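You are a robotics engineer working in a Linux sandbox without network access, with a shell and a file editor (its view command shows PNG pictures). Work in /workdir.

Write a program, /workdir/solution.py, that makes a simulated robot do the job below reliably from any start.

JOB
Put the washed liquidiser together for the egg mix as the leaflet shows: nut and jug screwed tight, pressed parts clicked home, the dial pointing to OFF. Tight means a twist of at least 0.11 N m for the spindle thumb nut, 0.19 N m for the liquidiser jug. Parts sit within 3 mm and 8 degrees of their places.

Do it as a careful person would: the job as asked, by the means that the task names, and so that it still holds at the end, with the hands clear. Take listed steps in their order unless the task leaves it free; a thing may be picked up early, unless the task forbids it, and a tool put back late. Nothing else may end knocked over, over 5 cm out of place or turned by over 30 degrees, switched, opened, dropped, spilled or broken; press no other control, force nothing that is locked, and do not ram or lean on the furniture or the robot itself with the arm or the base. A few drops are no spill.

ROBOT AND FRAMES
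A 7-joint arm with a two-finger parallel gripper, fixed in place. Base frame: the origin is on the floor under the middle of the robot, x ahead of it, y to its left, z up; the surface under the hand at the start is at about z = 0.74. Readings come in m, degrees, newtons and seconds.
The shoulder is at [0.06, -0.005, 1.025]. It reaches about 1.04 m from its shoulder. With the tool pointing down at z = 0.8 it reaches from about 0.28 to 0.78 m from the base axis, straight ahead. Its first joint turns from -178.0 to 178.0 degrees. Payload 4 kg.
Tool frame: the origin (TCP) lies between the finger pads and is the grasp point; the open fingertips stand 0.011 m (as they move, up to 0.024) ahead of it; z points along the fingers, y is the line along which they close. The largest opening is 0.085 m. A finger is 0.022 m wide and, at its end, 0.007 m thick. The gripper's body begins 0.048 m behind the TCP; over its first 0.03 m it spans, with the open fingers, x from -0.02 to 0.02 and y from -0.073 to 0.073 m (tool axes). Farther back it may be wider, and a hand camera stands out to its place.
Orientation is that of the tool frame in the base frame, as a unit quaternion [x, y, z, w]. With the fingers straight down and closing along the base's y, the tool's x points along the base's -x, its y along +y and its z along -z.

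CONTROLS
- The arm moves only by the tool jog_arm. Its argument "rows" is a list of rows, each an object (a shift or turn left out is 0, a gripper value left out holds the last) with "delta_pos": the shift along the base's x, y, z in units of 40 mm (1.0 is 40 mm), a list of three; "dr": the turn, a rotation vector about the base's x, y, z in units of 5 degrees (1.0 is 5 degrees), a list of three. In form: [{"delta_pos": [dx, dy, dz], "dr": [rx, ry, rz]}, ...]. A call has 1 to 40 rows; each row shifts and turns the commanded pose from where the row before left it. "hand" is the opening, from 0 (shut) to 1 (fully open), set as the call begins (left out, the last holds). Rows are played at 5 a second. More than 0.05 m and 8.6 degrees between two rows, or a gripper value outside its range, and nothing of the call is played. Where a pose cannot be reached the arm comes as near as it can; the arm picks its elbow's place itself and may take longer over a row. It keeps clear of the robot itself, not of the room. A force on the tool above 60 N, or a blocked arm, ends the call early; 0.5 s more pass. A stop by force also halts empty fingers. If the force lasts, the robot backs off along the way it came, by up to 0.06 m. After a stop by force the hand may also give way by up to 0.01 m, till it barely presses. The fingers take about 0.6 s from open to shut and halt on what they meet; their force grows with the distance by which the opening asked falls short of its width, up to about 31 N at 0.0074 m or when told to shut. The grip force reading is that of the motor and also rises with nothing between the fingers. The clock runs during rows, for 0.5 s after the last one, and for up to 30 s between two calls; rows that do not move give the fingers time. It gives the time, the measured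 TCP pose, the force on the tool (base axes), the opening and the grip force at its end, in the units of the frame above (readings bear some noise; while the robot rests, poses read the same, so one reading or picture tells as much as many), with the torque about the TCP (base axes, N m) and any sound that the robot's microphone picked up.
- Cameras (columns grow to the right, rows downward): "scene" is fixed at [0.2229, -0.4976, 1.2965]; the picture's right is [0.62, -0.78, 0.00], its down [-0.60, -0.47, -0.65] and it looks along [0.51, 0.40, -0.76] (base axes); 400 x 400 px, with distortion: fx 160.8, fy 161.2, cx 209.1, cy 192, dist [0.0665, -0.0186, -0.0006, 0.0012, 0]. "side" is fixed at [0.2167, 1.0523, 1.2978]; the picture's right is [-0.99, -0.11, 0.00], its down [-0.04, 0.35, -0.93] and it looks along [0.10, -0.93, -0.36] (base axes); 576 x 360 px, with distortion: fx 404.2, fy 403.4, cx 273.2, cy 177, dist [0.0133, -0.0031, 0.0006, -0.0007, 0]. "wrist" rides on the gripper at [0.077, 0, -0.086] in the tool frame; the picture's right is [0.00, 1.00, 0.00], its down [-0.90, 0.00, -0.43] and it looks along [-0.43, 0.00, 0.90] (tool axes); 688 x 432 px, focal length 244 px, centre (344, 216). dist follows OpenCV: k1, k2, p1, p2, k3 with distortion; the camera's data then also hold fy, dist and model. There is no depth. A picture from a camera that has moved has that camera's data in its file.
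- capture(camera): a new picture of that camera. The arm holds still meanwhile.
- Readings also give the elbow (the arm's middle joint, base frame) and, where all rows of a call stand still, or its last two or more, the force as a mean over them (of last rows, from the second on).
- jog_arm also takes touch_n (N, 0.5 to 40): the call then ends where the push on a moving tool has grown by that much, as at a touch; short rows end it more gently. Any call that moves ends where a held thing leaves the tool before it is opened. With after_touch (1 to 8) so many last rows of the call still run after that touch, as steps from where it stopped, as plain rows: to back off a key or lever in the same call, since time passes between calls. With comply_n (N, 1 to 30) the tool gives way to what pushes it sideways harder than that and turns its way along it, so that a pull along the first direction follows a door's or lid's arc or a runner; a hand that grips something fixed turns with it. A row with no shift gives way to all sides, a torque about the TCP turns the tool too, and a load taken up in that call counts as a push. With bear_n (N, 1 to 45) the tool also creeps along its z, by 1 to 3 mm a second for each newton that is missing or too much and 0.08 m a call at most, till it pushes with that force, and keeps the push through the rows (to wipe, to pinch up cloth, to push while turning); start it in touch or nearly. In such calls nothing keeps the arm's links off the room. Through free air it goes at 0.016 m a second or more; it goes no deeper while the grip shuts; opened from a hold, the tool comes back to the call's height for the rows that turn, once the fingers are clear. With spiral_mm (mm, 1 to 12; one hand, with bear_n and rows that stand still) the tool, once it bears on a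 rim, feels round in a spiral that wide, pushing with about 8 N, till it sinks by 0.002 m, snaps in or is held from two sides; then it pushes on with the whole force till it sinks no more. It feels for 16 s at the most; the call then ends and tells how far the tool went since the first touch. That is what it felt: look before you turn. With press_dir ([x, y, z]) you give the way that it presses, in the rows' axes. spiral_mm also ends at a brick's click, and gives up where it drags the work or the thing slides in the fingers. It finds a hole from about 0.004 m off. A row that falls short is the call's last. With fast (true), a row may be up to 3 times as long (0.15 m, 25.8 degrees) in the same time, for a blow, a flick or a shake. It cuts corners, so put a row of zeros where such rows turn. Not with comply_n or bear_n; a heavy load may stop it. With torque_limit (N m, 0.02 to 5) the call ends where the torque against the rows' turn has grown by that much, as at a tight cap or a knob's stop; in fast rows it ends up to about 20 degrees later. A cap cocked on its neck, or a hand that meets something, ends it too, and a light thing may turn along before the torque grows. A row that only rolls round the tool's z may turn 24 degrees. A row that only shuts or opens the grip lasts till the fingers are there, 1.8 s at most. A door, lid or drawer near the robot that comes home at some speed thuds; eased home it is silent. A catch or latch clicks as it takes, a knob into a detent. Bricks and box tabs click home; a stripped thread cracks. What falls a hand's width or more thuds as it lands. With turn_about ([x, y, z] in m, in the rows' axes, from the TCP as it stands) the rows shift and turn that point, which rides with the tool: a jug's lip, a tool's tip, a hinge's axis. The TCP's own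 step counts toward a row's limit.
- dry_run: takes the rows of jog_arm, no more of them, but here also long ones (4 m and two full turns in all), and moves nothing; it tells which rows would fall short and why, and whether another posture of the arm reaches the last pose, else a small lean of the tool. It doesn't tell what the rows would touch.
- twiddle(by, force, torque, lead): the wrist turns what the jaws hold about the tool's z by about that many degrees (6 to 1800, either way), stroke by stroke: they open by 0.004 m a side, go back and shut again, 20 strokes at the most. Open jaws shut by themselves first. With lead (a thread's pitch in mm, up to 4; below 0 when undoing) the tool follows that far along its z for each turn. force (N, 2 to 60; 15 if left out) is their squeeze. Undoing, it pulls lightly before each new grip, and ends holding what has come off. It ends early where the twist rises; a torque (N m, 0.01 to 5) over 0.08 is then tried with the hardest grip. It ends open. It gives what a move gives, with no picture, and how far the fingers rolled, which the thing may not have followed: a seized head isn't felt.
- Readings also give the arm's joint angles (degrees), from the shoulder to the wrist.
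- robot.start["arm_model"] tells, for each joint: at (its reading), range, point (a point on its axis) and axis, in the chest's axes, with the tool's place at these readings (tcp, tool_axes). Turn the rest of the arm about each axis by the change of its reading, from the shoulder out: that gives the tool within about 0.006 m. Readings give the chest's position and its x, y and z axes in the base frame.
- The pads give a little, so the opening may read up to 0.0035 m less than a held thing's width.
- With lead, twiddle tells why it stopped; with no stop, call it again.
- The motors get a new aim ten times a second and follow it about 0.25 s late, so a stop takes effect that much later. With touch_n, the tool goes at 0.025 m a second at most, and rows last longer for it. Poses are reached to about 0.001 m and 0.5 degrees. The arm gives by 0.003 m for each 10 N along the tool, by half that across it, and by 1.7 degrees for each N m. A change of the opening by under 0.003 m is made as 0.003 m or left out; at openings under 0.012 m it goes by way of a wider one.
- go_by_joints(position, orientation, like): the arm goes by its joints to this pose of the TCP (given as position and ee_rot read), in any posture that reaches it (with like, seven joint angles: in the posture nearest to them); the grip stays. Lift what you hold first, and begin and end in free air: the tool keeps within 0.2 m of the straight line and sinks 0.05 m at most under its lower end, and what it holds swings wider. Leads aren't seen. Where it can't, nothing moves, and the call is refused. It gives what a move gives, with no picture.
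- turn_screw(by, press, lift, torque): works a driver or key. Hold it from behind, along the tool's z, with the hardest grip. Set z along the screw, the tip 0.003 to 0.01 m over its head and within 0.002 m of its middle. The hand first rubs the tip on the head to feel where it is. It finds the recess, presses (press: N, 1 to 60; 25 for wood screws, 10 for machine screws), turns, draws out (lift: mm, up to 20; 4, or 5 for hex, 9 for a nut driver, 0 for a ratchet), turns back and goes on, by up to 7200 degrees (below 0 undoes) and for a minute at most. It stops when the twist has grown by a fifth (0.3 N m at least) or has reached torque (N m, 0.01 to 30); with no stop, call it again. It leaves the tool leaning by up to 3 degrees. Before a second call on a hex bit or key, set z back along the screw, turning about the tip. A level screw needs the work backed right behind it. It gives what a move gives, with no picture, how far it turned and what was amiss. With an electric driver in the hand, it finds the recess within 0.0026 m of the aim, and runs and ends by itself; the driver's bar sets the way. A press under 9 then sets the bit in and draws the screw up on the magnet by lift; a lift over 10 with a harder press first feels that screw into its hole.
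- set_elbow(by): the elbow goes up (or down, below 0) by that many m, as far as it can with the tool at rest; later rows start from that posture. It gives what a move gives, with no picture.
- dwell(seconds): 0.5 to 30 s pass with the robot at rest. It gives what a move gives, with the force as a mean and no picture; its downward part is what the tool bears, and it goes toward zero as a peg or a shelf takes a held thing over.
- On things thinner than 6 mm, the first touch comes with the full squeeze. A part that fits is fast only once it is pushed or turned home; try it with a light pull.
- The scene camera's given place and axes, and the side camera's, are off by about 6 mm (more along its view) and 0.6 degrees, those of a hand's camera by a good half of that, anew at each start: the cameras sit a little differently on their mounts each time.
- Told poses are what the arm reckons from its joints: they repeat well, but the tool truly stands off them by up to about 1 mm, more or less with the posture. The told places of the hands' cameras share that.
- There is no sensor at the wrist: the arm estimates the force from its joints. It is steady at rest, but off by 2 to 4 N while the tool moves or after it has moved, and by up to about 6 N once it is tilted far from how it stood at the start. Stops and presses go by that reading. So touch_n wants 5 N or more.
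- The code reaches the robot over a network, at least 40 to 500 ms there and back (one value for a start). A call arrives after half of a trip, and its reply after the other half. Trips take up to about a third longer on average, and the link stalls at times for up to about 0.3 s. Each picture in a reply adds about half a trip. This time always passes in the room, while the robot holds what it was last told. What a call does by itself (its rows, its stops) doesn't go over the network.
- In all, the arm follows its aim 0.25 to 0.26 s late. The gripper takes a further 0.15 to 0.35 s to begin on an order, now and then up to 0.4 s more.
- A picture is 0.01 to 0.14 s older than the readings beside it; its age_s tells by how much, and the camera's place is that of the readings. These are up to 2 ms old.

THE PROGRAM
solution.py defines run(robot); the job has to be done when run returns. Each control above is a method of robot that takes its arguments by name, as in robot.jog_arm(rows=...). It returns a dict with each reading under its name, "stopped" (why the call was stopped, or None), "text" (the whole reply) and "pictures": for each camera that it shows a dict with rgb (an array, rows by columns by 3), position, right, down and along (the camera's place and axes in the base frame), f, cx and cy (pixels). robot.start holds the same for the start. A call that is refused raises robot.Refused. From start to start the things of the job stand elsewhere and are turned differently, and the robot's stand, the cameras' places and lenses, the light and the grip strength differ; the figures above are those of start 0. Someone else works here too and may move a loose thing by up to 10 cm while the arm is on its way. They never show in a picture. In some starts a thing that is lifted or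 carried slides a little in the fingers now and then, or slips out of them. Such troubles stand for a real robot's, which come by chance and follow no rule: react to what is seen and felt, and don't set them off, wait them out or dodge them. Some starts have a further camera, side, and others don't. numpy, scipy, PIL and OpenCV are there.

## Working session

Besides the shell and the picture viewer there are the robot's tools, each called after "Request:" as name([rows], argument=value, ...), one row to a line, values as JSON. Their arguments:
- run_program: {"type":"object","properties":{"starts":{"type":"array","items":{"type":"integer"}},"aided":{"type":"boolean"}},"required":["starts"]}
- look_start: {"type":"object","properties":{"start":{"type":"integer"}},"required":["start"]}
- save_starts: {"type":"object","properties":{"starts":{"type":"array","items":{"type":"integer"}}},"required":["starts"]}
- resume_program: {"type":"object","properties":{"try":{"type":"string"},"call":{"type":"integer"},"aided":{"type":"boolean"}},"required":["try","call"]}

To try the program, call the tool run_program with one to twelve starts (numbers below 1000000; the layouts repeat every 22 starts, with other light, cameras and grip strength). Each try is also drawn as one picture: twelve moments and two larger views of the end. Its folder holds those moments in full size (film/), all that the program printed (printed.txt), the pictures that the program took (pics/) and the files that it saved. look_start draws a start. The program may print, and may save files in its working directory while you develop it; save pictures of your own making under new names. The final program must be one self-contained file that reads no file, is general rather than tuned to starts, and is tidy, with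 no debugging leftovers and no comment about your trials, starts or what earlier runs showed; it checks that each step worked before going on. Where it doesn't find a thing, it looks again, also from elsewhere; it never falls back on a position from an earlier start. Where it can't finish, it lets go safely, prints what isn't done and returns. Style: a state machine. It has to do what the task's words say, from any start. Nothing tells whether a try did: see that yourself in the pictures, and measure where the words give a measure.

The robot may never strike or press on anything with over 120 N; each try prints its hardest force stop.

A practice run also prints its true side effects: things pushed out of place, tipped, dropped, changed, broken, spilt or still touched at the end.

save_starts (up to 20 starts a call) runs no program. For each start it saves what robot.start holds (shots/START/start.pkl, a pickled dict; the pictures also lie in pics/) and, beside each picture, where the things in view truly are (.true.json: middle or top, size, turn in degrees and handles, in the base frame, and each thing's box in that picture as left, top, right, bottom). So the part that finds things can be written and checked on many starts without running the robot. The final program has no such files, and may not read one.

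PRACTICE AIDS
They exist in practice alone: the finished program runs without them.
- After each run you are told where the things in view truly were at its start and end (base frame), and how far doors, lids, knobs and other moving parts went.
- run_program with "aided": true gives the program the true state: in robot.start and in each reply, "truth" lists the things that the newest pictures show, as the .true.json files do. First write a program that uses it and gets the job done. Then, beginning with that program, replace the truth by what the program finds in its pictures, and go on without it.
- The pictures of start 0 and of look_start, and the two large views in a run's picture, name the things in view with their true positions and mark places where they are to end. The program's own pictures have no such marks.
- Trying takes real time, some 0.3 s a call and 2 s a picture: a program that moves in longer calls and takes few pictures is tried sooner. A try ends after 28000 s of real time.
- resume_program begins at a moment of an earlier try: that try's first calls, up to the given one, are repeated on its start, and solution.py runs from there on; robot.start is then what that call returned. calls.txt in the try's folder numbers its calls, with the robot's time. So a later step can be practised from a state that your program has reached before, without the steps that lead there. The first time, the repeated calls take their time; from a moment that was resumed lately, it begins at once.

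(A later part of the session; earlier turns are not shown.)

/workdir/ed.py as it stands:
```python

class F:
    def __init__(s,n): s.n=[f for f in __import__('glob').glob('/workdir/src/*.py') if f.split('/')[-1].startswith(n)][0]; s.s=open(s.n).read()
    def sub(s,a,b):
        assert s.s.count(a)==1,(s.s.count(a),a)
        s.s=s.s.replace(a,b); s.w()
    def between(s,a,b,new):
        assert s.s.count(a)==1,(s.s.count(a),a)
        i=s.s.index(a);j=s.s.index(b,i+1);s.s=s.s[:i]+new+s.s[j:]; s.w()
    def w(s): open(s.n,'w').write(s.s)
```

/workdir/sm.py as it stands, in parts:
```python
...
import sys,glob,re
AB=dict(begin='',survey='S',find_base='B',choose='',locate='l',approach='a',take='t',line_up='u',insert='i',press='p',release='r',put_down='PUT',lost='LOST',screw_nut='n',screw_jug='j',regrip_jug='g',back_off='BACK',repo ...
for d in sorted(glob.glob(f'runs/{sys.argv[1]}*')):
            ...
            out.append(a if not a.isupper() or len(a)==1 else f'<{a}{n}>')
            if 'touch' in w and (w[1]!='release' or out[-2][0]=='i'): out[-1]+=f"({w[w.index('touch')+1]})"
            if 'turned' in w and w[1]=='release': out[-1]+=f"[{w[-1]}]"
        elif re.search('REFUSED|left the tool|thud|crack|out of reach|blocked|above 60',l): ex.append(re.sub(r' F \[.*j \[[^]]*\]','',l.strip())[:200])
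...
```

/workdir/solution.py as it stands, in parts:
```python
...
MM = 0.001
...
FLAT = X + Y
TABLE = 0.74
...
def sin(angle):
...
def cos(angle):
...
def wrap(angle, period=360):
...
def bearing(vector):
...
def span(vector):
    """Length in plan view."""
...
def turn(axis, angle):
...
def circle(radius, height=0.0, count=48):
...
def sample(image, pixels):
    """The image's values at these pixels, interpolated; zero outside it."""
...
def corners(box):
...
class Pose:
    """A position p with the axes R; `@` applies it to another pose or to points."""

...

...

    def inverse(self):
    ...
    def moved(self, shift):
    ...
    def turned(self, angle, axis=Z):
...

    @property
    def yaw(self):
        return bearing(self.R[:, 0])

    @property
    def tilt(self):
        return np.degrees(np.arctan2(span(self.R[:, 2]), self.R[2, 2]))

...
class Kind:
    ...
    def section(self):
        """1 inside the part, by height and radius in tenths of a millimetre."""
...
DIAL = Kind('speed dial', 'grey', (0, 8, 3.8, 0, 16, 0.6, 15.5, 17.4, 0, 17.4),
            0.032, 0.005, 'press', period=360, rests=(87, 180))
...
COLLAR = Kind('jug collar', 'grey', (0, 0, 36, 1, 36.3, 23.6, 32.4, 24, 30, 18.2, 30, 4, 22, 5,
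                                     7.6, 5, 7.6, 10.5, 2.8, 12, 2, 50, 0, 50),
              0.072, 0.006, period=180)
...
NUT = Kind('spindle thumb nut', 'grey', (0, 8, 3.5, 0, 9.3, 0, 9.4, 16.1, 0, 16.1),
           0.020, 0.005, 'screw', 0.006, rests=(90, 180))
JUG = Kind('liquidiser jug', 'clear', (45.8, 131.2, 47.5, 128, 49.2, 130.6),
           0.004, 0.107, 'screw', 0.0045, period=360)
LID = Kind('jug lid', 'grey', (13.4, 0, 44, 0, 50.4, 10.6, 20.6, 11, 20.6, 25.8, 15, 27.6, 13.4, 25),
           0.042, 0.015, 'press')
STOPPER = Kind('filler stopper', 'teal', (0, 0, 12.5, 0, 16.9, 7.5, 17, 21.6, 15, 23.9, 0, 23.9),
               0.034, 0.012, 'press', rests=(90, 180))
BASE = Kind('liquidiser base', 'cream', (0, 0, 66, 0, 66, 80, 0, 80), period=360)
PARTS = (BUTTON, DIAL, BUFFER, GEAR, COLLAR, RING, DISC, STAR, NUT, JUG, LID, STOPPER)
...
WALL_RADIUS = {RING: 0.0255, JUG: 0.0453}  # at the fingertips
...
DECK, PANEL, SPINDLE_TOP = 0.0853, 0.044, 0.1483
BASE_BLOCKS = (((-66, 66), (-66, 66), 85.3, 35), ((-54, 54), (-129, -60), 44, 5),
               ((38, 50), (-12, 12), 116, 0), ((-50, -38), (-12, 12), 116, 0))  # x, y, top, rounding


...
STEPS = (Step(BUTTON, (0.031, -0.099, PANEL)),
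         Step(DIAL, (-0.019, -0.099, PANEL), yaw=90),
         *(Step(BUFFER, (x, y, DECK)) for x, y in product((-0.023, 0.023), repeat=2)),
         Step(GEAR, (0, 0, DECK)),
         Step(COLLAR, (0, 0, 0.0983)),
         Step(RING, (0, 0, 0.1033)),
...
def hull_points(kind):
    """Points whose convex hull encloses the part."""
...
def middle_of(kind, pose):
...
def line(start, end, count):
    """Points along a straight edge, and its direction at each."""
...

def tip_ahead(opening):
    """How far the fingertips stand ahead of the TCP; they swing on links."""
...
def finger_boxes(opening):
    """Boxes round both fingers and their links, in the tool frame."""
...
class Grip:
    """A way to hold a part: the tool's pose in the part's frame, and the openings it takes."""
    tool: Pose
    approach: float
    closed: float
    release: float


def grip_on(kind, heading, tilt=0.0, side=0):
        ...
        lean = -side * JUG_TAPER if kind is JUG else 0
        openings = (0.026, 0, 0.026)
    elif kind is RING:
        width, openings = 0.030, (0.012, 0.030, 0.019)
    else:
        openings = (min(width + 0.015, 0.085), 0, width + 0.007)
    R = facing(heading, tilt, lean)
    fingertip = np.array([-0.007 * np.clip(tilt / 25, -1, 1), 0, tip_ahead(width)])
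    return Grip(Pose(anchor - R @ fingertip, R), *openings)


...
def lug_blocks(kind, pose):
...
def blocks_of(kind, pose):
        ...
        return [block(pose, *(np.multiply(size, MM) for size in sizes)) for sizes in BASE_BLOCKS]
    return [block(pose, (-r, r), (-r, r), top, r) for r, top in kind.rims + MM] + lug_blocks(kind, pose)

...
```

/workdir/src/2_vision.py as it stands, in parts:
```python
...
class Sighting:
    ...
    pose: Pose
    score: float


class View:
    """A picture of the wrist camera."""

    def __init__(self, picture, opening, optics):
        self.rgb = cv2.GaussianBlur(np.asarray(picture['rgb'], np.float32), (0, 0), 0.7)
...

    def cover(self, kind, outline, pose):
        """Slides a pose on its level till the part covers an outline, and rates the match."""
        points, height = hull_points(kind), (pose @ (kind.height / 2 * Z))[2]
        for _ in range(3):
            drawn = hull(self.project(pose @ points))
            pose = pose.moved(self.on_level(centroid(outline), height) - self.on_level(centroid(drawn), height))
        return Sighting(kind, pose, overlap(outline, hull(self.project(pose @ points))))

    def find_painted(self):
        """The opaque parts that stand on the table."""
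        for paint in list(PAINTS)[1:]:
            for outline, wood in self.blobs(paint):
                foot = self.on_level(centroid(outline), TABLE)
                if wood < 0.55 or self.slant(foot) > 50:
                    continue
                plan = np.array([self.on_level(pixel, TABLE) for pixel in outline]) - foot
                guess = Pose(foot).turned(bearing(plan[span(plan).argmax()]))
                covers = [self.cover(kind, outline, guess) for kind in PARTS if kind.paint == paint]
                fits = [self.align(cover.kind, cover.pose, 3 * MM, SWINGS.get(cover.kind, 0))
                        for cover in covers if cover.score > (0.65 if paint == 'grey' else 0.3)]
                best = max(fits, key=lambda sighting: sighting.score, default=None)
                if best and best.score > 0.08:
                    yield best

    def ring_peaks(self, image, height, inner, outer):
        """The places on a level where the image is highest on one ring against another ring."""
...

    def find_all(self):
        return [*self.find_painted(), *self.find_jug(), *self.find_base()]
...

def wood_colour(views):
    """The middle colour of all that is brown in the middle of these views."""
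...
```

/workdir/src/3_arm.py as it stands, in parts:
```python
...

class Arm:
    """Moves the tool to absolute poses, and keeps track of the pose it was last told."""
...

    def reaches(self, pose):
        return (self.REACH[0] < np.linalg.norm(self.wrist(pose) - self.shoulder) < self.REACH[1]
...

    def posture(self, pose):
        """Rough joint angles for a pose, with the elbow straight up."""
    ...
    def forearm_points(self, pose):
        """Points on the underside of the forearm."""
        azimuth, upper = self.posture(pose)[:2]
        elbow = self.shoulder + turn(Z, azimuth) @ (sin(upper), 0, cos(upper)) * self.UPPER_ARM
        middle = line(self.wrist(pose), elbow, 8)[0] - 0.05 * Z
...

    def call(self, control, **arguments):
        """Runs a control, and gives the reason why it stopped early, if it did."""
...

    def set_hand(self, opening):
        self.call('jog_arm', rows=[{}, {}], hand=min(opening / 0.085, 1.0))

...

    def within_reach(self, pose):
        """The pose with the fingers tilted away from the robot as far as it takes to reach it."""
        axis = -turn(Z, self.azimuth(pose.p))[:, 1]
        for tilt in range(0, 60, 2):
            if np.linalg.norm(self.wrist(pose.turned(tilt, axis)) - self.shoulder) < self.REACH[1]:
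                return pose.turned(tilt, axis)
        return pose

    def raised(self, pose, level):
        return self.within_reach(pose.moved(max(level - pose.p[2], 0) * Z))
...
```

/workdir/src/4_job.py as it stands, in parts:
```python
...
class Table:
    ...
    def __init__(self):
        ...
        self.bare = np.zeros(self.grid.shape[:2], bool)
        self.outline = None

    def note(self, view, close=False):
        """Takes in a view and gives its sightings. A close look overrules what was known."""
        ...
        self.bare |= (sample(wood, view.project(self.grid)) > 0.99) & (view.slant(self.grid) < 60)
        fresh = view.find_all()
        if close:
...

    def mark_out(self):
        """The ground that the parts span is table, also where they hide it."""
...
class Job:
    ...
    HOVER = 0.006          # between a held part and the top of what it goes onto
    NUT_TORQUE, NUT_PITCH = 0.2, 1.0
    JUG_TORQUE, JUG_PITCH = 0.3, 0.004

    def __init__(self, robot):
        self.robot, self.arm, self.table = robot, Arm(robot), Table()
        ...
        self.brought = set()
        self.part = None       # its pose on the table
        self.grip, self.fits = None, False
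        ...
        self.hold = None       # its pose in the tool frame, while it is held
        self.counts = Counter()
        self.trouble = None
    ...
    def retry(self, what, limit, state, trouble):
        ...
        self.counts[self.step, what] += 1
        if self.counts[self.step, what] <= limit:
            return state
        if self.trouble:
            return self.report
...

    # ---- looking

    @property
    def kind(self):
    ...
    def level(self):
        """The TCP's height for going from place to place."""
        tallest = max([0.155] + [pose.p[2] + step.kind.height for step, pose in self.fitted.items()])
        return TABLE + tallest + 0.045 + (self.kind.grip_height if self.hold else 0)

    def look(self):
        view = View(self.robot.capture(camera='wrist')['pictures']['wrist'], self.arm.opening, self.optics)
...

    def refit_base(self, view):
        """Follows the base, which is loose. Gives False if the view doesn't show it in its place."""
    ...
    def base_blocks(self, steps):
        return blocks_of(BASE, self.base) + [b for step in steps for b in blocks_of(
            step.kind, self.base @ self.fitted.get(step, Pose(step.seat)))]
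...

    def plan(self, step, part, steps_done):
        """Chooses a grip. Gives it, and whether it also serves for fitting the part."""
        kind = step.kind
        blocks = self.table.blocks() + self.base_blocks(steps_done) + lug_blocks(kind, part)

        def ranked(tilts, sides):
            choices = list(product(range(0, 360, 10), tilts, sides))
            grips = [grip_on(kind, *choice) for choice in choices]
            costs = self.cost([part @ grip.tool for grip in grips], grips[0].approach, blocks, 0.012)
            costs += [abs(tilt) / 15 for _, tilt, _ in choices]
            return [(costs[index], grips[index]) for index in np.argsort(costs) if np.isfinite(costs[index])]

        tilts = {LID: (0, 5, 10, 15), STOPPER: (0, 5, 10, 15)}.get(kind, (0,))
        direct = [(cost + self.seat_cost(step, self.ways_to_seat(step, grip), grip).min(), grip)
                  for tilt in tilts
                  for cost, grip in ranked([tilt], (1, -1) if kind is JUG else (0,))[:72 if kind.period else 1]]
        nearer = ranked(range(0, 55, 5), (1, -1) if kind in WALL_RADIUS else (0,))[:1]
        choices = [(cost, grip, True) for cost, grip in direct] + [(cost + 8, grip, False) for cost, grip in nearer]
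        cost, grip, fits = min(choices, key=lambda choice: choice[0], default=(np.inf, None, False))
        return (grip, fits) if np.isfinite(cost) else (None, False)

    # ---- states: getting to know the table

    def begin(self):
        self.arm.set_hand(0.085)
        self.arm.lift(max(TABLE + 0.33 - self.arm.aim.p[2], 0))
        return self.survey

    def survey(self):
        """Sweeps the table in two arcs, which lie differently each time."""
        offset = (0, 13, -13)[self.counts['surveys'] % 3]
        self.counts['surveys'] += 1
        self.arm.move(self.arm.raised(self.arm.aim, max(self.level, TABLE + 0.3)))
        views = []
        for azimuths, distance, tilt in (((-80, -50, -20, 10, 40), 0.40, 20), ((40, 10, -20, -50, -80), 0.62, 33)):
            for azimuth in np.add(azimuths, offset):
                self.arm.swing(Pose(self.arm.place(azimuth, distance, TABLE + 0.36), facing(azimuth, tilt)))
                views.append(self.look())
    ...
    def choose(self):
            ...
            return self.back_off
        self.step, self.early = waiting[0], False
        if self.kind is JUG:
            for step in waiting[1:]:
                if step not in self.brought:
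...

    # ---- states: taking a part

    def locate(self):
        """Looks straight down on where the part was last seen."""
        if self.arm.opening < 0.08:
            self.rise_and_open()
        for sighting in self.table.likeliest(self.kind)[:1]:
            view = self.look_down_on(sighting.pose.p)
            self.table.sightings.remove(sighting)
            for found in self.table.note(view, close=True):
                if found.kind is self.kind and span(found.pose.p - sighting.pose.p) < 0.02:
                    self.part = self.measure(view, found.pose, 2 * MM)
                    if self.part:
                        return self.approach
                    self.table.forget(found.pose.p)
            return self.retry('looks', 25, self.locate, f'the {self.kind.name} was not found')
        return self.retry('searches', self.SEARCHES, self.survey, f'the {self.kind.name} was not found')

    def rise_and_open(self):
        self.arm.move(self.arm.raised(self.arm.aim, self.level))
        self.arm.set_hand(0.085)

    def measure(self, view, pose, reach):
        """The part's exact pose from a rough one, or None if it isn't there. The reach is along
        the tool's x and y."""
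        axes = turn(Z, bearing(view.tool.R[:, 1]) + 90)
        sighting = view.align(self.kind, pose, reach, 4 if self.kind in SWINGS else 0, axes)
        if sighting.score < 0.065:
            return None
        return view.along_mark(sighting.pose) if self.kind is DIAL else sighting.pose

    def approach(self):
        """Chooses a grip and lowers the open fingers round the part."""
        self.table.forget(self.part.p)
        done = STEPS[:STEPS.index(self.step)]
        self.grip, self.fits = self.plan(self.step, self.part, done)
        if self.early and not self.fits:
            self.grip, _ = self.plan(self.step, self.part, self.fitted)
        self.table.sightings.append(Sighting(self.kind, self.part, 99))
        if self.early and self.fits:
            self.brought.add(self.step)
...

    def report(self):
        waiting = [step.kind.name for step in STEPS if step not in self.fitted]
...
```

```bash
cd /workdir && python - <<'EOF'
from ed import F
f=F('1')
f.sub('''    """A way to hold a part: the tool's pose in the part's frame, and the openings it takes."""
    tool: Pose
    approach: float
    closed: float
    release: float
''','''    """A way to hold a part."""
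    tool: Pose                # in the part's frame
    approach: float           # the opening on the way to it
    width: float              # the opening on it
    release: float            # the opening that lets it go
    down: Pose = Pose(0 * Z)  # the part's pose over a place on the table, when it is set down there
''')
f.sub("openings = (0.026, 0, 0.026)","approach, release = 0.026, 0.026")
f.sub("width, openings = 0.030, (0.012, 0.030, 0.019)","approach, width, release = 0.012, 0.030, 0.019")
f.sub("openings = (min(width + 0.015, 0.085), 0, width + 0.007)","approach, release = min(width + 0.015, WIDE_OPEN), width + 0.007")
f.sub('''    return Grip(Pose(anchor - R @ fingertip, R), *openings)
''','''    return Grip(Pose(anchor - R @ fingertip, R), approach, width, release)


def grip_on_fallen(kind, part, heading, tilt):
    """Across a part that isn't upright, with the tilt for setting it down that rights it most."""
    R = facing(heading, tilt)
    points = hull_points(kind)
    body = part @ points
    width = np.ptp(body @ R[:, 1])
    anchor = body[span(points) > 0.9 * span(points).max()].mean(0) + 0.003 * R[:, 2]
    anchor[2] = max(anchor[2], body[:, 2].min() + 0.0015 + 0.011 * abs(sin(tilt)))
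    tool = part.inverse() @ Pose(anchor - tip_ahead(width) * R[:, 2], R)
    down = min((Pose(0 * Z, facing(0, other) @ tool.R.T) for other in TILTS), key=lambda pose: pose.tilt)
    if down.tilt > part.tilt - 65:
        down = Pose(0 * Z, part.R)
    lowest = (down @ np.vstack([points, tool @ corners(finger_boxes(width)[0])]))[:, 2].min()
    opening = min(width + 0.018, WIDE_OPEN)
    return Grip(tool, opening, width, opening, down.moved(-lowest * Z))
''')
f.sub("def tip_ahead(opening):","WIDE_OPEN = 0.085\nTILTS = range(-35, 56, 5)  # of the fingers, at which camera and wrist stay off the table\n\n\ndef tip_ahead(opening):")
f.sub('''    return [block(pose, (-r, r)''','''    if pose.tilt > 10:
        body = pose @ hull_points(kind)
        middle = body.mean(0) * FLAT
        r = span(body - middle).max()
        return [block(Pose(middle), (-r, r), (-r, r), body[:, 2].max(), r)]
    return [block(pose, (-r, r)''')
f.sub('''((-50, -38), (-12, 12), 116, 0))  # x, y, top, rounding''','''((-50, -38), (-12, 12), 116, 0))  # x, y, top, rounding
PIN = (-0.003, 0.003), (-0.003, 0.003), 0.01''')

f=F('2')
f.between("    def cover(self","    def ring_peaks",'''    def cover(self, kind, outline, pose):
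        """Slides a pose on its level till the part covers an outline, and rates the match."""
        points, height = hull_points(kind), middle_of(kind, pose)[2]
        for _ in range(3):
            drawn = hull(self.project(pose @ points))
            pose = pose.moved(self.on_level(centroid(outline), height) - self.on_level(centroid(drawn), height))
        return Sighting(kind, pose, overlap(outline, hull(self.project(pose @ points))))

    def find_painted(self, paint, fallen=(), level=TABLE):
        """The parts of a paint on a level. Those of the kinds that have fallen may lie anyhow."""
        kinds = [kind for kind in PARTS if kind.paint == paint]
        least_wood = 0 if level > TABLE else 0.3 if set(kinds) & set(fallen) else 0.55
        for outline, wood in self.blobs(paint):
            foot = self.on_level(centroid(outline), level)
            if wood < least_wood or self.slant(foot) > 50:
                continue
            plan = np.array([self.on_level(pixel, level) for pixel in outline]) - foot
            upright = Pose(foot).turned(bearing(plan[span(plan).argmax()]))
            covers = [self.cover(kind, outline, guess) for kind in kinds
                      for guess in (resting_poses(kind, foot, 20) if kind in fallen else [upright])]
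            fits = [self.align(cover.kind, cover.pose, 3 * MM, SWINGS.get(cover.kind, 0))
                    for cover in best_first(covers)[:8] if cover.score > (0.65 if paint == 'grey' else 0.3)]
            yield from (fit for fit in best_first(fits)[:1] if fit.score > 0.08)

''')
f.sub('''class View:''','''def best_first(sightings):
    return sorted(sightings, key=lambda sighting: -sighting.score)


class View:''')
f.sub('''    score: float

''','''    score: float

    @property
    def middle(self):
        return middle_of(self.kind, self.pose)

''')
f.between("    def find_all(self):","def wood_colour",'''    def find_all(self, fallen=()):
        painted = [found for paint in list(PAINTS)[1:] for found in self.find_painted(paint, fallen)]
        return [*painted, *self.find_jug(), *self.find_base()]

    def evidence(self, kind, pose):
        """How well the view bears a pose out: by its edges, and by the hole in the end it shows."""
        points, normals = self.edges(kind, pose)
        total = np.minimum(self.contrast(kind, self.project(points), normals) - 0.07, 0.1).sum()
        eye = pose.inverse() @ self.camera.p
        if abs(eye[2]) > 0.35 * np.linalg.norm(eye):
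            height, row = (kind.height, -15) if eye[2] > 0 else (0, 15)
            middle, around = (sample(self.rgb, self.project(pose @ circle(r, height))).max(1).mean() + 4
                              for r in (MM, 4 * MM))
            hole = np.clip(10 * np.log(around / middle) - 2, -2, 2)
            total += -hole if kind.section[row, 5] else hole
        return total


def how_it_lies(views, kind, place):
    """The pose of a fallen part near a place, from two views."""
    rated = []
    for guess in resting_poses(kind, place, 10):
        first, second = (view.align(kind, guess, 7 * MM).pose for view in views)
        score = views[0].evidence(kind, first) + views[1].evidence(kind, second)
        rated.append(Sighting(kind, first.moved((second.p - first.p) / 2),
                              score - span(second.p - first.p) / (3 * MM)))
    return best_first(rated)[0]


''')

f=F('3')
f.between("    def reaches(self, pose):","    def posture",'''    def elbow(self, pose):
        azimuth, upper = self.posture(pose)[:2]
        return self.shoulder + turn(Z, azimuth) @ (sin(upper), 0, cos(upper)) * self.UPPER_ARM

    def stretches_to(self, pose):
        return self.REACH[0] < np.linalg.norm(self.wrist(pose) - self.shoulder) < self.REACH[1]

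    def reaches(self, pose):
        return (self.stretches_to(pose) and abs(self.roll(pose)) < 152
                and (self.wrist(pose) - self.elbow(pose)) @ pose.R[:, 2] > self.FOREARM * cos(115))

''')
f.between("        azimuth, upper = self.posture(pose)[:2]\n        elbow =","    def call(",'''        middle = line(self.wrist(pose), self.elbow(pose), 8)[0] - 0.05 * Z
        across = turn(Z, self.azimuth(middle[0]))[:, 1]
        return np.vstack([middle + side * across for side in (-0.04, 0, 0.04)])

''')
f.sub("min(opening / 0.085, 1.0)","min(opening / WIDE_OPEN, 1.0)")
f.between("    def within_reach(","    def raised",'''    def within_reach(self, pose):
        """The pose with the fingers tilted from or to the robot as far as it takes to reach it."""
        axis = -turn(Z, self.azimuth(pose.p))[:, 1]
        tilted = (pose.turned(tilt, axis) for tilt in sorted(range(-60, 80, 2), key=abs))
        return next(filter(self.stretches_to, tilted), pose)

''')
f.sub('''    def set_hand(self''','''    def screw(self, axis, angle, stride, pitch, torque):
        """Turns the tool clockwise and down round an upright axis. Gives True if the torque ended it."""
        count = int(np.ceil(angle / stride))
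        row = {'delta_pos': [0, 0, -angle / count / 360 * pitch / 0.04], 'dr': [0, 0, -angle / count / 5]}
        pivot = (axis - self.aim.p) * FLAT
        self.aim = screwed(self.aim, axis, angle, pitch)
        stopped = self.call('jog_arm', rows=[row] * count, turn_about=pivot.tolist(), torque_limit=torque)
        if stopped and 'asked' not in stopped:
            raise Blocked(stopped)
        return bool(stopped)

    def set_hand(self''')
f.sub('''class Arm:''','''def screwed(pose, axis, angle, pitch):
    """A pose turned clockwise and down round an upright axis."""
    return Pose(axis - angle / 360 * pitch * Z).turned(-angle) @ Pose(-axis) @ pose


class Arm:''')

f=F('4')
f.s=f.s.replace('0.085','WIDE_OPEN')
f.sub("        self.outline = None\n","        self.outline = None\n        self.fallen = set()  # the kinds of which a part may no longer be upright\n")
f.between("        fresh = view.find_all()","    def mark_out",'''        fresh = view.find_all(self.fallen)
        if close:
            self.sightings = [old for old in self.sightings if old.kind is JUG or sample(
                wood, view.project(old.pose @ circle(0.8 * old.kind.radius, 0.005))).mean() < 0.9]
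        for new in fresh:
            near = [old for old in self.sightings if span(old.middle - new.middle) < 0.02]
            score = new.score * cos(view.slant(new.middle)) + sum(old.score for old in near if old.kind is new.kind)
            overruled = close and view.slant(new.middle) < 25
            self.sightings = [old for old in self.sightings
                              if not (old in near and (overruled or old.kind is new.kind))
                              and not old.kind is new.kind is JUG]
            self.sightings.append(Sighting(new.kind, new.pose, score))
        return fresh

    def expect(self, kind, pose):
        """Makes this the first place to look for a part."""
        self.sightings.append(Sighting(kind, pose, 1 + sum(s.score for s in self.likeliest(kind))))

    def forget(self, place):
        self.sightings = [old for old in self.sightings if span(old.middle - place) > 0.012]

    def likeliest(self, kind):
        return best_first(sighting for sighting in self.sightings if sighting.kind is kind)[:kind.count]

''')
f.sub("    NUT_TORQUE, NUT_PITCH = 0.2, 1.0\n","    NUT_TORQUE, NUT_PITCH = 0.2, 0.001\n")
f.between("        self.part = None ","        self.counts = Counter()",'''        self.part = None       # its pose when it was last at rest
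        self.hold = None       # its pose in the tool frame, while it is held
        self.grip, self.fits = None, False
        self.seated = None     # the height of the TCP with the part on its seat
        self.turned = 0        # how far it has been screwed on
        self.barred = []       # tool poses that the hand did not get to
''')
f.sub('''        return blocks_of(BASE, self.base) + [b for step in steps for b in blocks_of(''','''        pins = [block(self.seat(step), *PIN) for step in STEPS if step.seat[2] <= DECK and step is not self.step]
        return blocks_of(BASE, self.base) + pins + [b for step in steps for b in blocks_of(''')
f.between("    def plan(self","    # ---- states: getting",'''    def plan(self, step, part, steps_done):
        """Chooses a grip. Gives it, and whether it also serves for fitting the part."""
        kind = step.kind
        blocks = self.table.blocks() + self.base_blocks(steps_done) + lug_blocks(kind, part)

        def ranked(grips):
            tools = [part @ grip.tool for grip in grips]
            costs = self.cost(tools, max(grip.approach for grip in grips), blocks, 0.012)
            costs += [(180 - tool.tilt) / 15 + grip.down.tilt / 7 for tool, grip in zip(tools, grips)]
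            return [(costs[index], grips[index]) for index in np.argsort(costs) if np.isfinite(costs[index])]

        def upright(tilts, by_wall):
            choices = product(range(0, 360, 10), tilts, (1, -1) if by_wall else (0,))
            return ranked([grip_on(kind, *choice) for choice in choices])

        if part.tilt > 10:
            headings = bearing(part.R[:, 2]) + np.arange(0, 360, 15 if part.tilt > 170 else 90)
            direct = []
            indirect = ranked([grip_on_fallen(kind, part, *choice) for choice in product(headings, TILTS)])
        else:
            direct = [(cost + self.seat_cost(step, self.ways_to_seat(step, grip), grip).min(), grip)
                      for tilt in ((0, 5, 10, 15) if kind in (LID, STOPPER) else (0,))
                      for cost, grip in upright([tilt], kind is JUG)[:None if kind.period else 1]]
            indirect = upright(range(0, 55, 5), kind in WALL_RADIUS)
        choices = [(cost, grip, True) for cost, grip in direct] + [(cost + 8, grip, False) for cost, grip in indirect]
        cost, grip, fits = min(choices, key=lambda choice: choice[0], default=(np.inf, None, False))
        return (grip, fits) if np.isfinite(cost) else (None, False)

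    def come_down(self, tool, height):
        """Travels to a height over a tool pose. Gives False, and bars the pose, if that fails."""
        self.barred.append(tool)
        touched = self.arm.travel(tool.moved(height * Z), self.level)
        if not touched:
            self.barred.pop()
        return not touched

''')
f.sub("        self.step, self.early = waiting[0], False\n","        self.step, self.early = waiting[0], False\n        self.arm.clicked, self.turned = False, 0\n")
a=f.s.index("    # ---- states: taking a part");b=f.s.index("    def report(self)")
f.s=f.s[:a]+'''    # ---- states: taking a part

    def locate(self):
        """Looks straight down on where the part was last seen."""
        self.open_wide()
        missing = f'the {self.kind.name} was not found'
        for sighting in self.table.likeliest(self.kind)[:1]:
            view = self.look_down_on(sighting.middle)
            self.table.sightings.remove(sighting)
            for found in self.table.note(view, close=True):
                if found.kind is self.kind and span(found.middle - sighting.middle) < 0.02:
                    if self.kind in self.table.fallen and self.kind.rests:
                        self.part = found.pose
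                        return self.inspect
                    self.part = self.measure(view, found.pose, 2 * MM)
                    if self.part:
                        return self.approach
                    self.table.forget(found.middle)
            if self.kind in self.table.fallen and span(sighting.middle - self.base.p) < 0.15:
                return self.search_base
            return self.retry('looks', 25, self.locate, missing)
        return self.retry('searches', self.SEARCHES, self.survey, missing)

    def search_base(self):
        """Looks for a fallen part on its seat, and on the base's deck and panel."""
        seat = self.seat(self.step)
        view = self.look_down_on(seat.p)
        self.refit_base(view)
        taken = [self.base @ pose.p for step, pose in self.fitted.items() if step.kind.paint == self.kind.paint]
        for top, level in zip(blocks_of(BASE, self.base), (TABLE + DECK, TABLE + PANEL)):
            for found in view.find_painted(self.kind.paint, [self.kind], level) if self.kind.rests else ():
                if (found.kind is self.kind and clearance(found.middle * FLAT, [top]) < 0
                        and span(found.middle - np.array([seat.p, *taken])).min() > 0.006):
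                    self.part = found.pose
                    return self.inspect
        guess = Pose(seat.p + self.kind.travel * Z)
        found = view.align(self.kind, guess, 4 * MM, self.kind.period / 2 if self.kind in SWINGS else 0)
        if found.score > 0.14 and not self.table.likeliest(self.kind)[self.kind.count - len(taken) - 1:]:
            self.part = view.along_handle(found.pose) if self.kind is JUG else self.measure(view, found.pose, MM)
            if self.part:
                return self.approach
        return self.retry('looks', 25, self.locate, f'the {self.kind.name} was not found')

    def inspect(self):
        """A fallen part may lie on its side or on its head: looks at it closely from two sides."""
        body = self.part @ hull_points(self.kind)
        place = middle_of(self.kind, self.part) * FLAT + body[:, 2].min() * Z
        over = place * FLAT + (body[:, 2].max() + 0.035) * Z
        tools = [self.arm.within_reach(Pose(over + rise * Z, facing(heading)) @ Pose((0.025 + 0.6 * rise) * X))
                 for rise in (0, 0.04, 0.08, 0.12) for heading in range(0, 360, 15)]
        costs = self.cost(tools, WIDE_OPEN, self.table.blocks() + self.base_blocks(self.fitted), 0.02, 0)
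        costs += [50 * tool.p[2] for tool in tools]
        partners = np.roll(np.arange(len(tools)).reshape(4, -1), 6, axis=1).ravel()
        first = (costs + costs[partners]).argmin()
        views = []
        for index in (first, partners[first]):
            self.come_down(tools[index], 0)
            views.append(self.look())
        found = how_it_lies(views, self.kind, place)
        self.part = found.pose if found.pose.tilt > 10 else self.measure(views[-1], found.pose, 2 * MM)
        if self.part and found.score > 1:
            return self.approach
        self.table.forget(place)
        return self.retry('looks', 25, self.locate, f'the {self.kind.name} was not found')

    def approach(self):
        """Chooses a grip and lowers the open fingers round the part."""
        self.table.forget(middle_of(self.kind, self.part))
        self.grip, self.fits = self.plan(self.step, self.part, STEPS[:STEPS.index(self.step)])
        if self.early and not self.fits:
            self.grip, _ = self.plan(self.step, self.part, self.fitted)
        self.table.expect(self.kind, self.part)
        if self.early and self.fits:
            self.brought.add(self.step)
            return self.choose
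        if not self.grip:
            return self.retry('plans', 1, self.locate, f'the {self.kind.name} is out of reach')
        tool = self.part @ self.grip.tool
        height = min(self.kind.height - self.kind.grip_height, 0.025) + 0.015
        self.arm.set_hand(self.grip.approach)
        if self.come_down(tool, height) and self.arm.touch_down(height, force=7):
            self.barred.append(tool)
        arrived = self.arm.aim.p[2] < tool.p[2] + MM
        return self.retry('grips', self.ATTEMPTS, self.take if arrived else self.locate,
                          f'the {self.kind.name} could not be fitted')

    def take(self):
        """Makes sure that the part is still between the fingers, and grips it."""
        view = self.look()
        found = self.measure(view, self.part, 6 * MM, least=0.05)
        if found and span(found.p - self.part.p) < 3 * MM:
            self.arm.set_hand(self.grip.width if self.grip.width > self.grip.approach else 0)
            if abs(self.arm.opening - self.grip.width) < 0.0035:
                self.hold = view.tool.inverse() @ found
                self.hold.p[1] = self.grip.tool.inverse().p[1]
                self.table.forget(middle_of(self.kind, self.part))
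                self.arm.lift(0.03, stride=0.015)
                return self.line_up if self.fits else self.put_down
            self.arm.set_hand(self.grip.approach)
        if self.counts[self.step, 'grips'] > 1:
            self.table.fallen.add(self.kind)
        return self.locate

    def put_down(self):
        """Sets the held part on a free place within easy reach, to take it afresh."""
        blocks = self.table.blocks() + self.base_blocks(self.fitted)
        places, room = self.table.room(blocks)
        wanted = self.kind.radius + (0.07 if self.kind is JUG else 0.05)
        merit = (np.minimum(room, wanted) - 0.05 * span(places - self.arm.aim.p)
                 - np.maximum(np.abs(self.arm.distance(places) - 0.52) - 0.07, 0))
        choices = []
        for _ in range(6):
            spot = Pose(places[merit.argmax()])
            tools = [spot.turned(angle) @ self.grip.down @ self.grip.tool for angle in range(0, 360, 15)]
            gaps = clearance(np.array([tool @ self.hold @ hull_points(self.kind) for tool in tools]), blocks).min(1)
            costs = self.cost(tools, self.grip.approach, blocks, 0.02) + 100 * (np.maximum(0.03 - gaps, 0) - merit.max())
            choices += zip(costs, tools)
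            merit[span(places - spot.p) < 0.05] = -1
        tool = min(choices, key=lambda choice: choice[0])[1]
        if not self.come_down(tool, 0.025) and self.arm.aim.p[2] > tool.p[2] + 0.03:
            self.table.note(self.look_down_on(tool.p), close=True)
            return self.retry('places', 3, self.put_down, f'no place was free for the {self.kind.name}')
        self.arm.touch_down(0.032)
        self.table.expect(self.kind, tool @ self.grip.tool.inverse())
        self.let_go(self.grip.approach)
        return self.back_off if self.trouble else self.locate

    def lost(self):
        """The part has slipped out: it will lie near the place under the hand."""
        self.hold = None
        if not self.fastened:
            self.table.fallen.add(self.kind)
            self.table.expect(self.kind, Pose(self.arm.pose.p * FLAT + TABLE * Z))
        return self.retry('slips', self.ATTEMPTS, self.back_off, f'the {self.kind.name} kept slipping')

    # ---- states: fitting a part

    def line_up(self):
        """Holds the part just over its seat, and measures both in one view."""
        tools = self.ways_to_seat(self.step, self.grip)
        goal = tools[self.seat_cost(self.step, tools, self.grip).argmin()]
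        if not self.come_down(goal, self.entry(self.step) + self.HOVER):
            return self.follow_base
        view = self.look()
        if not self.refit_base(view) and self.kind not in (LID, STOPPER):
            return self.follow_base
        expected = view.tool @ self.hold
        held = self.measure(view, expected, (7 * MM, 3 * MM if self.kind in WALL_RADIUS else 0), least=0.03)
        if not held or span(held.p - expected.p) > 2.5 * MM or abs(wrap(held.yaw - expected.yaw)) > 6:
            self.table.fallen.add(self.kind)
            return self.put_down
        # One view can't tell a slide across the fingers from one along them, so half of it counts.
        held = held.moved((expected.p - held.p) / 2)
        seat = self.seat(self.step)
        spin = wrap(seat.yaw - held.yaw, self.kind.period) if self.kind in (DIAL, COLLAR) else 0
        self.arm.move(self.arm.aim.moved((seat.p - held.p) * FLAT).turned(spin))
        self.seated = self.arm.aim.p[2] + seat.p[2] - held.p[2]
        return self.insert

    def follow_base(self):
        """Looks from above whether the base has moved. If it hasn't, the part has, in the fingers."""
        for sighting in self.look_down_on(self.base.p).find_base():
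            shift = span(sighting.pose @ self.step.seat - self.base @ self.step.seat)
            self.base = sighting.pose
            if shift > 3 * MM:
                return self.retry('follows', 3, self.line_up, 'the liquidiser base kept moving')
        return self.put_down

    def insert(self):
        """Lowers the part till it touches. If it stands too high it has missed; then it feels round."""
        above = self.arm.aim
        for offset in [0 * Z, *circle(1.5 * MM, 0, 4)[[0, 2, 1, 3]]]:
            self.arm.move(above.moved(above.R @ offset * FLAT))
            touched = self.arm.touch_down(above.p[2] - self.seated + 0.006)
            if self.arm.clicked or touched and self.arm.pose.p[2] < self.seated + self.kind.travel + 0.004:
                self.part = self.arm.aim @ self.hold
                return {'press': self.press, 'rest': self.release,
                        'screw': self.screw_nut if self.kind is NUT else self.screw_jug}[self.kind.fastening]
            self.arm.lift(above.p[2] - self.arm.aim.p[2], stride=0.01)
            if not touched:
                break
        self.table.fallen.add(self.kind)
        return self.put_down

    def press(self):
        """Pushes harder and harder, by aiming below the seat, till the part clicks."""
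        for depth in (0.011, 0.004, 0.004):
            if not self.arm.clicked:
                self.arm.lift(-depth, stride=0.0015)
        self.arm.relax()
        if self.arm.clicked:
            return self.release
        self.arm.lift(0.02, stride=0.005)
        self.table.fallen.add(self.kind)
        return self.put_down

    def screw_nut(self):
        """Runs the nut down by two turns, or till the twist rises."""
        stopped = self.arm.call('twiddle', by=720, lead=self.NUT_PITCH / MM, torque=self.NUT_TORQUE)
        self.arm.aim = self.arm.pose
        self.turned += self.arm.reading['fingers rolled']
        self.let_go(self.grip.approach)
        if 'torque asked' in stopped and self.turned > 1080:
            return self.check
        return self.retry('strokes', 8, self.regrip_nut, 'the nut did not come tight')

    def regrip_nut(self):
        """Unwinds the wrist, and centres the open fingers on the nut again."""
        sunk = min(self.turned / 360 * self.NUT_PITCH, NUT.travel)
        tool = (self.part @ self.grip.tool).moved(-sunk * Z)
        self.arm.swing(tool.moved(0.045 * Z))
        self.arm.touch_down(0.045, force=7)
        return self.screw_nut

    def screw_jug(self):
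        """Turns the jug by its wall, at last slowly, till the torque stops it twice at one place."""
        stopped = False
        while self.jug_stroke(self.arm.aim) and self.arm.opening < JUG.width + 0.002:
            left = self.JUG_RUN - self.turned
            angle, stride = (4, 0.7) if stopped else (min(left, 156), 4) if left > 4 else (24, 0.7)
            before = self.arm.pose
            try:
                stopped = self.arm.screw(self.seat(self.step).p, min(angle, self.jug_stroke(self.arm.aim)),
                                         stride, self.JUG_PITCH, self.JUG_TORQUE)
            finally:
                angle = (before.yaw - self.arm.pose.yaw + 90) % 360 - 90
                self.turned += angle
                self.part = screwed(self.part, self.part.p, angle, self.JUG_PITCH)
            if stopped and angle < 1.5:
                if self.turned > self.JUG_RUN - 20:
                    return self.release
                break
        self.let_go(self.grip.release)
        return self.retry('strokes', 15, self.regrip_jug, 'the jug did not come tight')

    def regrip_jug(self):
        """Takes the jug's wall where the next stroke is longest."""
        jug = Pose(self.seat(self.step).p * FLAT + self.part.p * Z).turned(self.part.yaw)
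        grips = [grip_on(JUG, heading, 0, side) for heading, side in product(range(0, 360, 5), (1, -1))
                 if abs(wrap(heading + 90 * side)) > 35]
        grips = [grip for grip in grips if self.arm.reaches(jug @ grip.tool @ Pose(-0.035 * Z))
                 and self.arm.roll(jug @ grip.tool) < 140]
        self.grip = max(grips, default=self.grip, key=lambda grip: self.jug_stroke(jug @ grip.tool)
                        - 0.1 * abs(self.arm.roll(jug @ grip.tool) - 90))
        tool = jug @ self.grip.tool
        self.arm.set_hand(self.grip.approach)
        if self.arm.travel(tool @ Pose(-0.035 * Z), tool.p[2] + 0.05) or self.arm.move(tool, touch_n=7):
            raise Blocked('the fingers met the rim of the jug')
        self.arm.set_hand(0)
        self.hold = self.grip.tool.inverse()
        return self.screw_jug

    def release(self):
        self.let_go(self.grip.release)
        return self.check

    def check(self):
        """Looks whether the part sits on its seat."""
        self.arm.set_hand(WIDE_OPEN)
        view = self.look()
        self.refit_base(view)
        seat = self.seat(self.step)
        expected = Pose(seat.p).turned(self.part.yaw)
        found = self.measure(view, expected, 5 * MM)
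        if not found or span(found.p - seat.p) > 3 * MM:
            if not self.fastened:
                self.table.fallen.add(self.kind)
                return self.search_base
            found = expected  # the click or the torque has shown that it is home
        if self.kind is DIAL and abs(wrap(found.yaw - seat.yaw)) > 8:
            return self.give_up('the dial does not point to OFF')
        self.fitted[self.step] = self.base.inverse() @ found
        return self.choose

    # ---- states: ending

    def back_off(self):
        """Gets the hand empty and clear; then goes on, unless the job is done or given up."""
        if self.hold and not self.fastened:
            return self.put_down
        if self.hold:
            self.let_go(self.grip.release)
        self.arm.move(self.arm.raised(self.arm.aim, self.level))
        if self.trouble or len(self.fitted) == len(STEPS):
            return self.report
        if self.fastened:
            return {NUT: self.regrip_nut, JUG: self.regrip_jug}.get(self.kind, self.check)
        return self.locate if self.base else self.survey

'''+f.s[b:]
f.sub('''        if self.counts[self.step, what] <= limit:
            return state
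        if self.trouble:''','''        return state if self.counts[self.step, what] <= limit else self.give_up(trouble)

    def give_up(self, trouble):
        if self.trouble:''')
f.sub('''    # ---- looking

''','')
f.sub('''    @property
    def level(self):''','''    @property
    def fastened(self):
        """Whether the part has clicked home or is on its thread."""
        return self.arm.clicked or self.turned > 0

    @property
    def level(self):''')
f.sub('''        tallest = max([0.155] + [pose.p[2] + step.kind.height for step, pose in self.fitted.items()])
''','''        tallest = max([0.155] + [step.seat[2] + step.kind.height for step in STEPS
                                 if step in self.fitted or step is self.step and self.fastened])
''')
f.sub('''    def look(self):''','''    def open_wide(self):
        if self.arm.opening < WIDE_OPEN - 0.005:
            self.arm.move(self.arm.raised(self.arm.aim, self.level))
            self.arm.set_hand(WIDE_OPEN)

    def let_go(self, opening):
        self.hold = None
        self.arm.set_hand(opening)
        self.arm.move(self.arm.within_reach(self.arm.aim @ Pose(-0.045 * Z)), stride=0.015)

    # ---- looking

    def look(self):''')
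f.sub('''    def refit_base(self''','''    def measure(self, view, pose, reach, least=0.065):
        """The part's exact pose from a rough one, or None if it isn't there. The reach is along
        the tool's x and y."""
        axes = turn(Z, bearing(view.tool.R[:, 1]) + 90)
        sighting = view.align(self.kind, pose, reach, 5 if self.kind in SWINGS else 0, axes)
        if sighting.score < least:
            return None
        return view.along_mark(sighting.pose) if self.kind is DIAL and pose.tilt < 10 else sighting.pose

    def refit_base(self''')
f.sub('''    def come_down(self''','''    def jug_stroke(self, tool):
        """How far the arm can turn the jug from a tool pose."""
        for angle in range(0, 180, 4):
            pose = screwed(tool, self.seat(self.step).p, angle + 4, self.JUG_PITCH)
            if not self.arm.reaches(pose.moved(0.01 * Z)) or self.arm.roll(pose) < -135:
                break
        return angle

    def come_down(self''')
f.sub("    JUG_TORQUE, JUG_PITCH = 0.3, 0.004\n","    JUG_TORQUE, JUG_PITCH = 0.3, 0.004\n    JUG_RUN = 344          # how far the jug turns freely on its thread\n")
EOF
python - <<'EOF'
s=open('/workdir/sm.py').read()
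s=s.replace("follow_base='FOLLOW'","follow_base='FOLLOW',check='c',regrip_nut='g',inspect='INSP',search_base='SB'").replace("w[1]=='release': out[-1]+=f\"[","w[1]=='check': out[-1]+=f\"[").replace("(w[1]!='release' or out[-2][0]=='i')","out[-2][0]=='i'")
open('/workdir/sm.py','w').write(s)
EOF
./build.sh dev; tail -1 solution.py; python -m pyflakes solution.py 2>&1 | head
```

```text
STATE_NAMES=['begin', 'survey', 'find_base', 'choose', 'locate', 'search_base', 'inspect', 'approach', 'take', 'put_down', 'lost', 'line_up', 'follow_base', 'insert', 'press', 'screw_nut', 'regrip_nut', 'screw_jug', 'regrip_jug', 'release', 'check', 'back_off', 'report']
python3.13: No module named pyflakes
```

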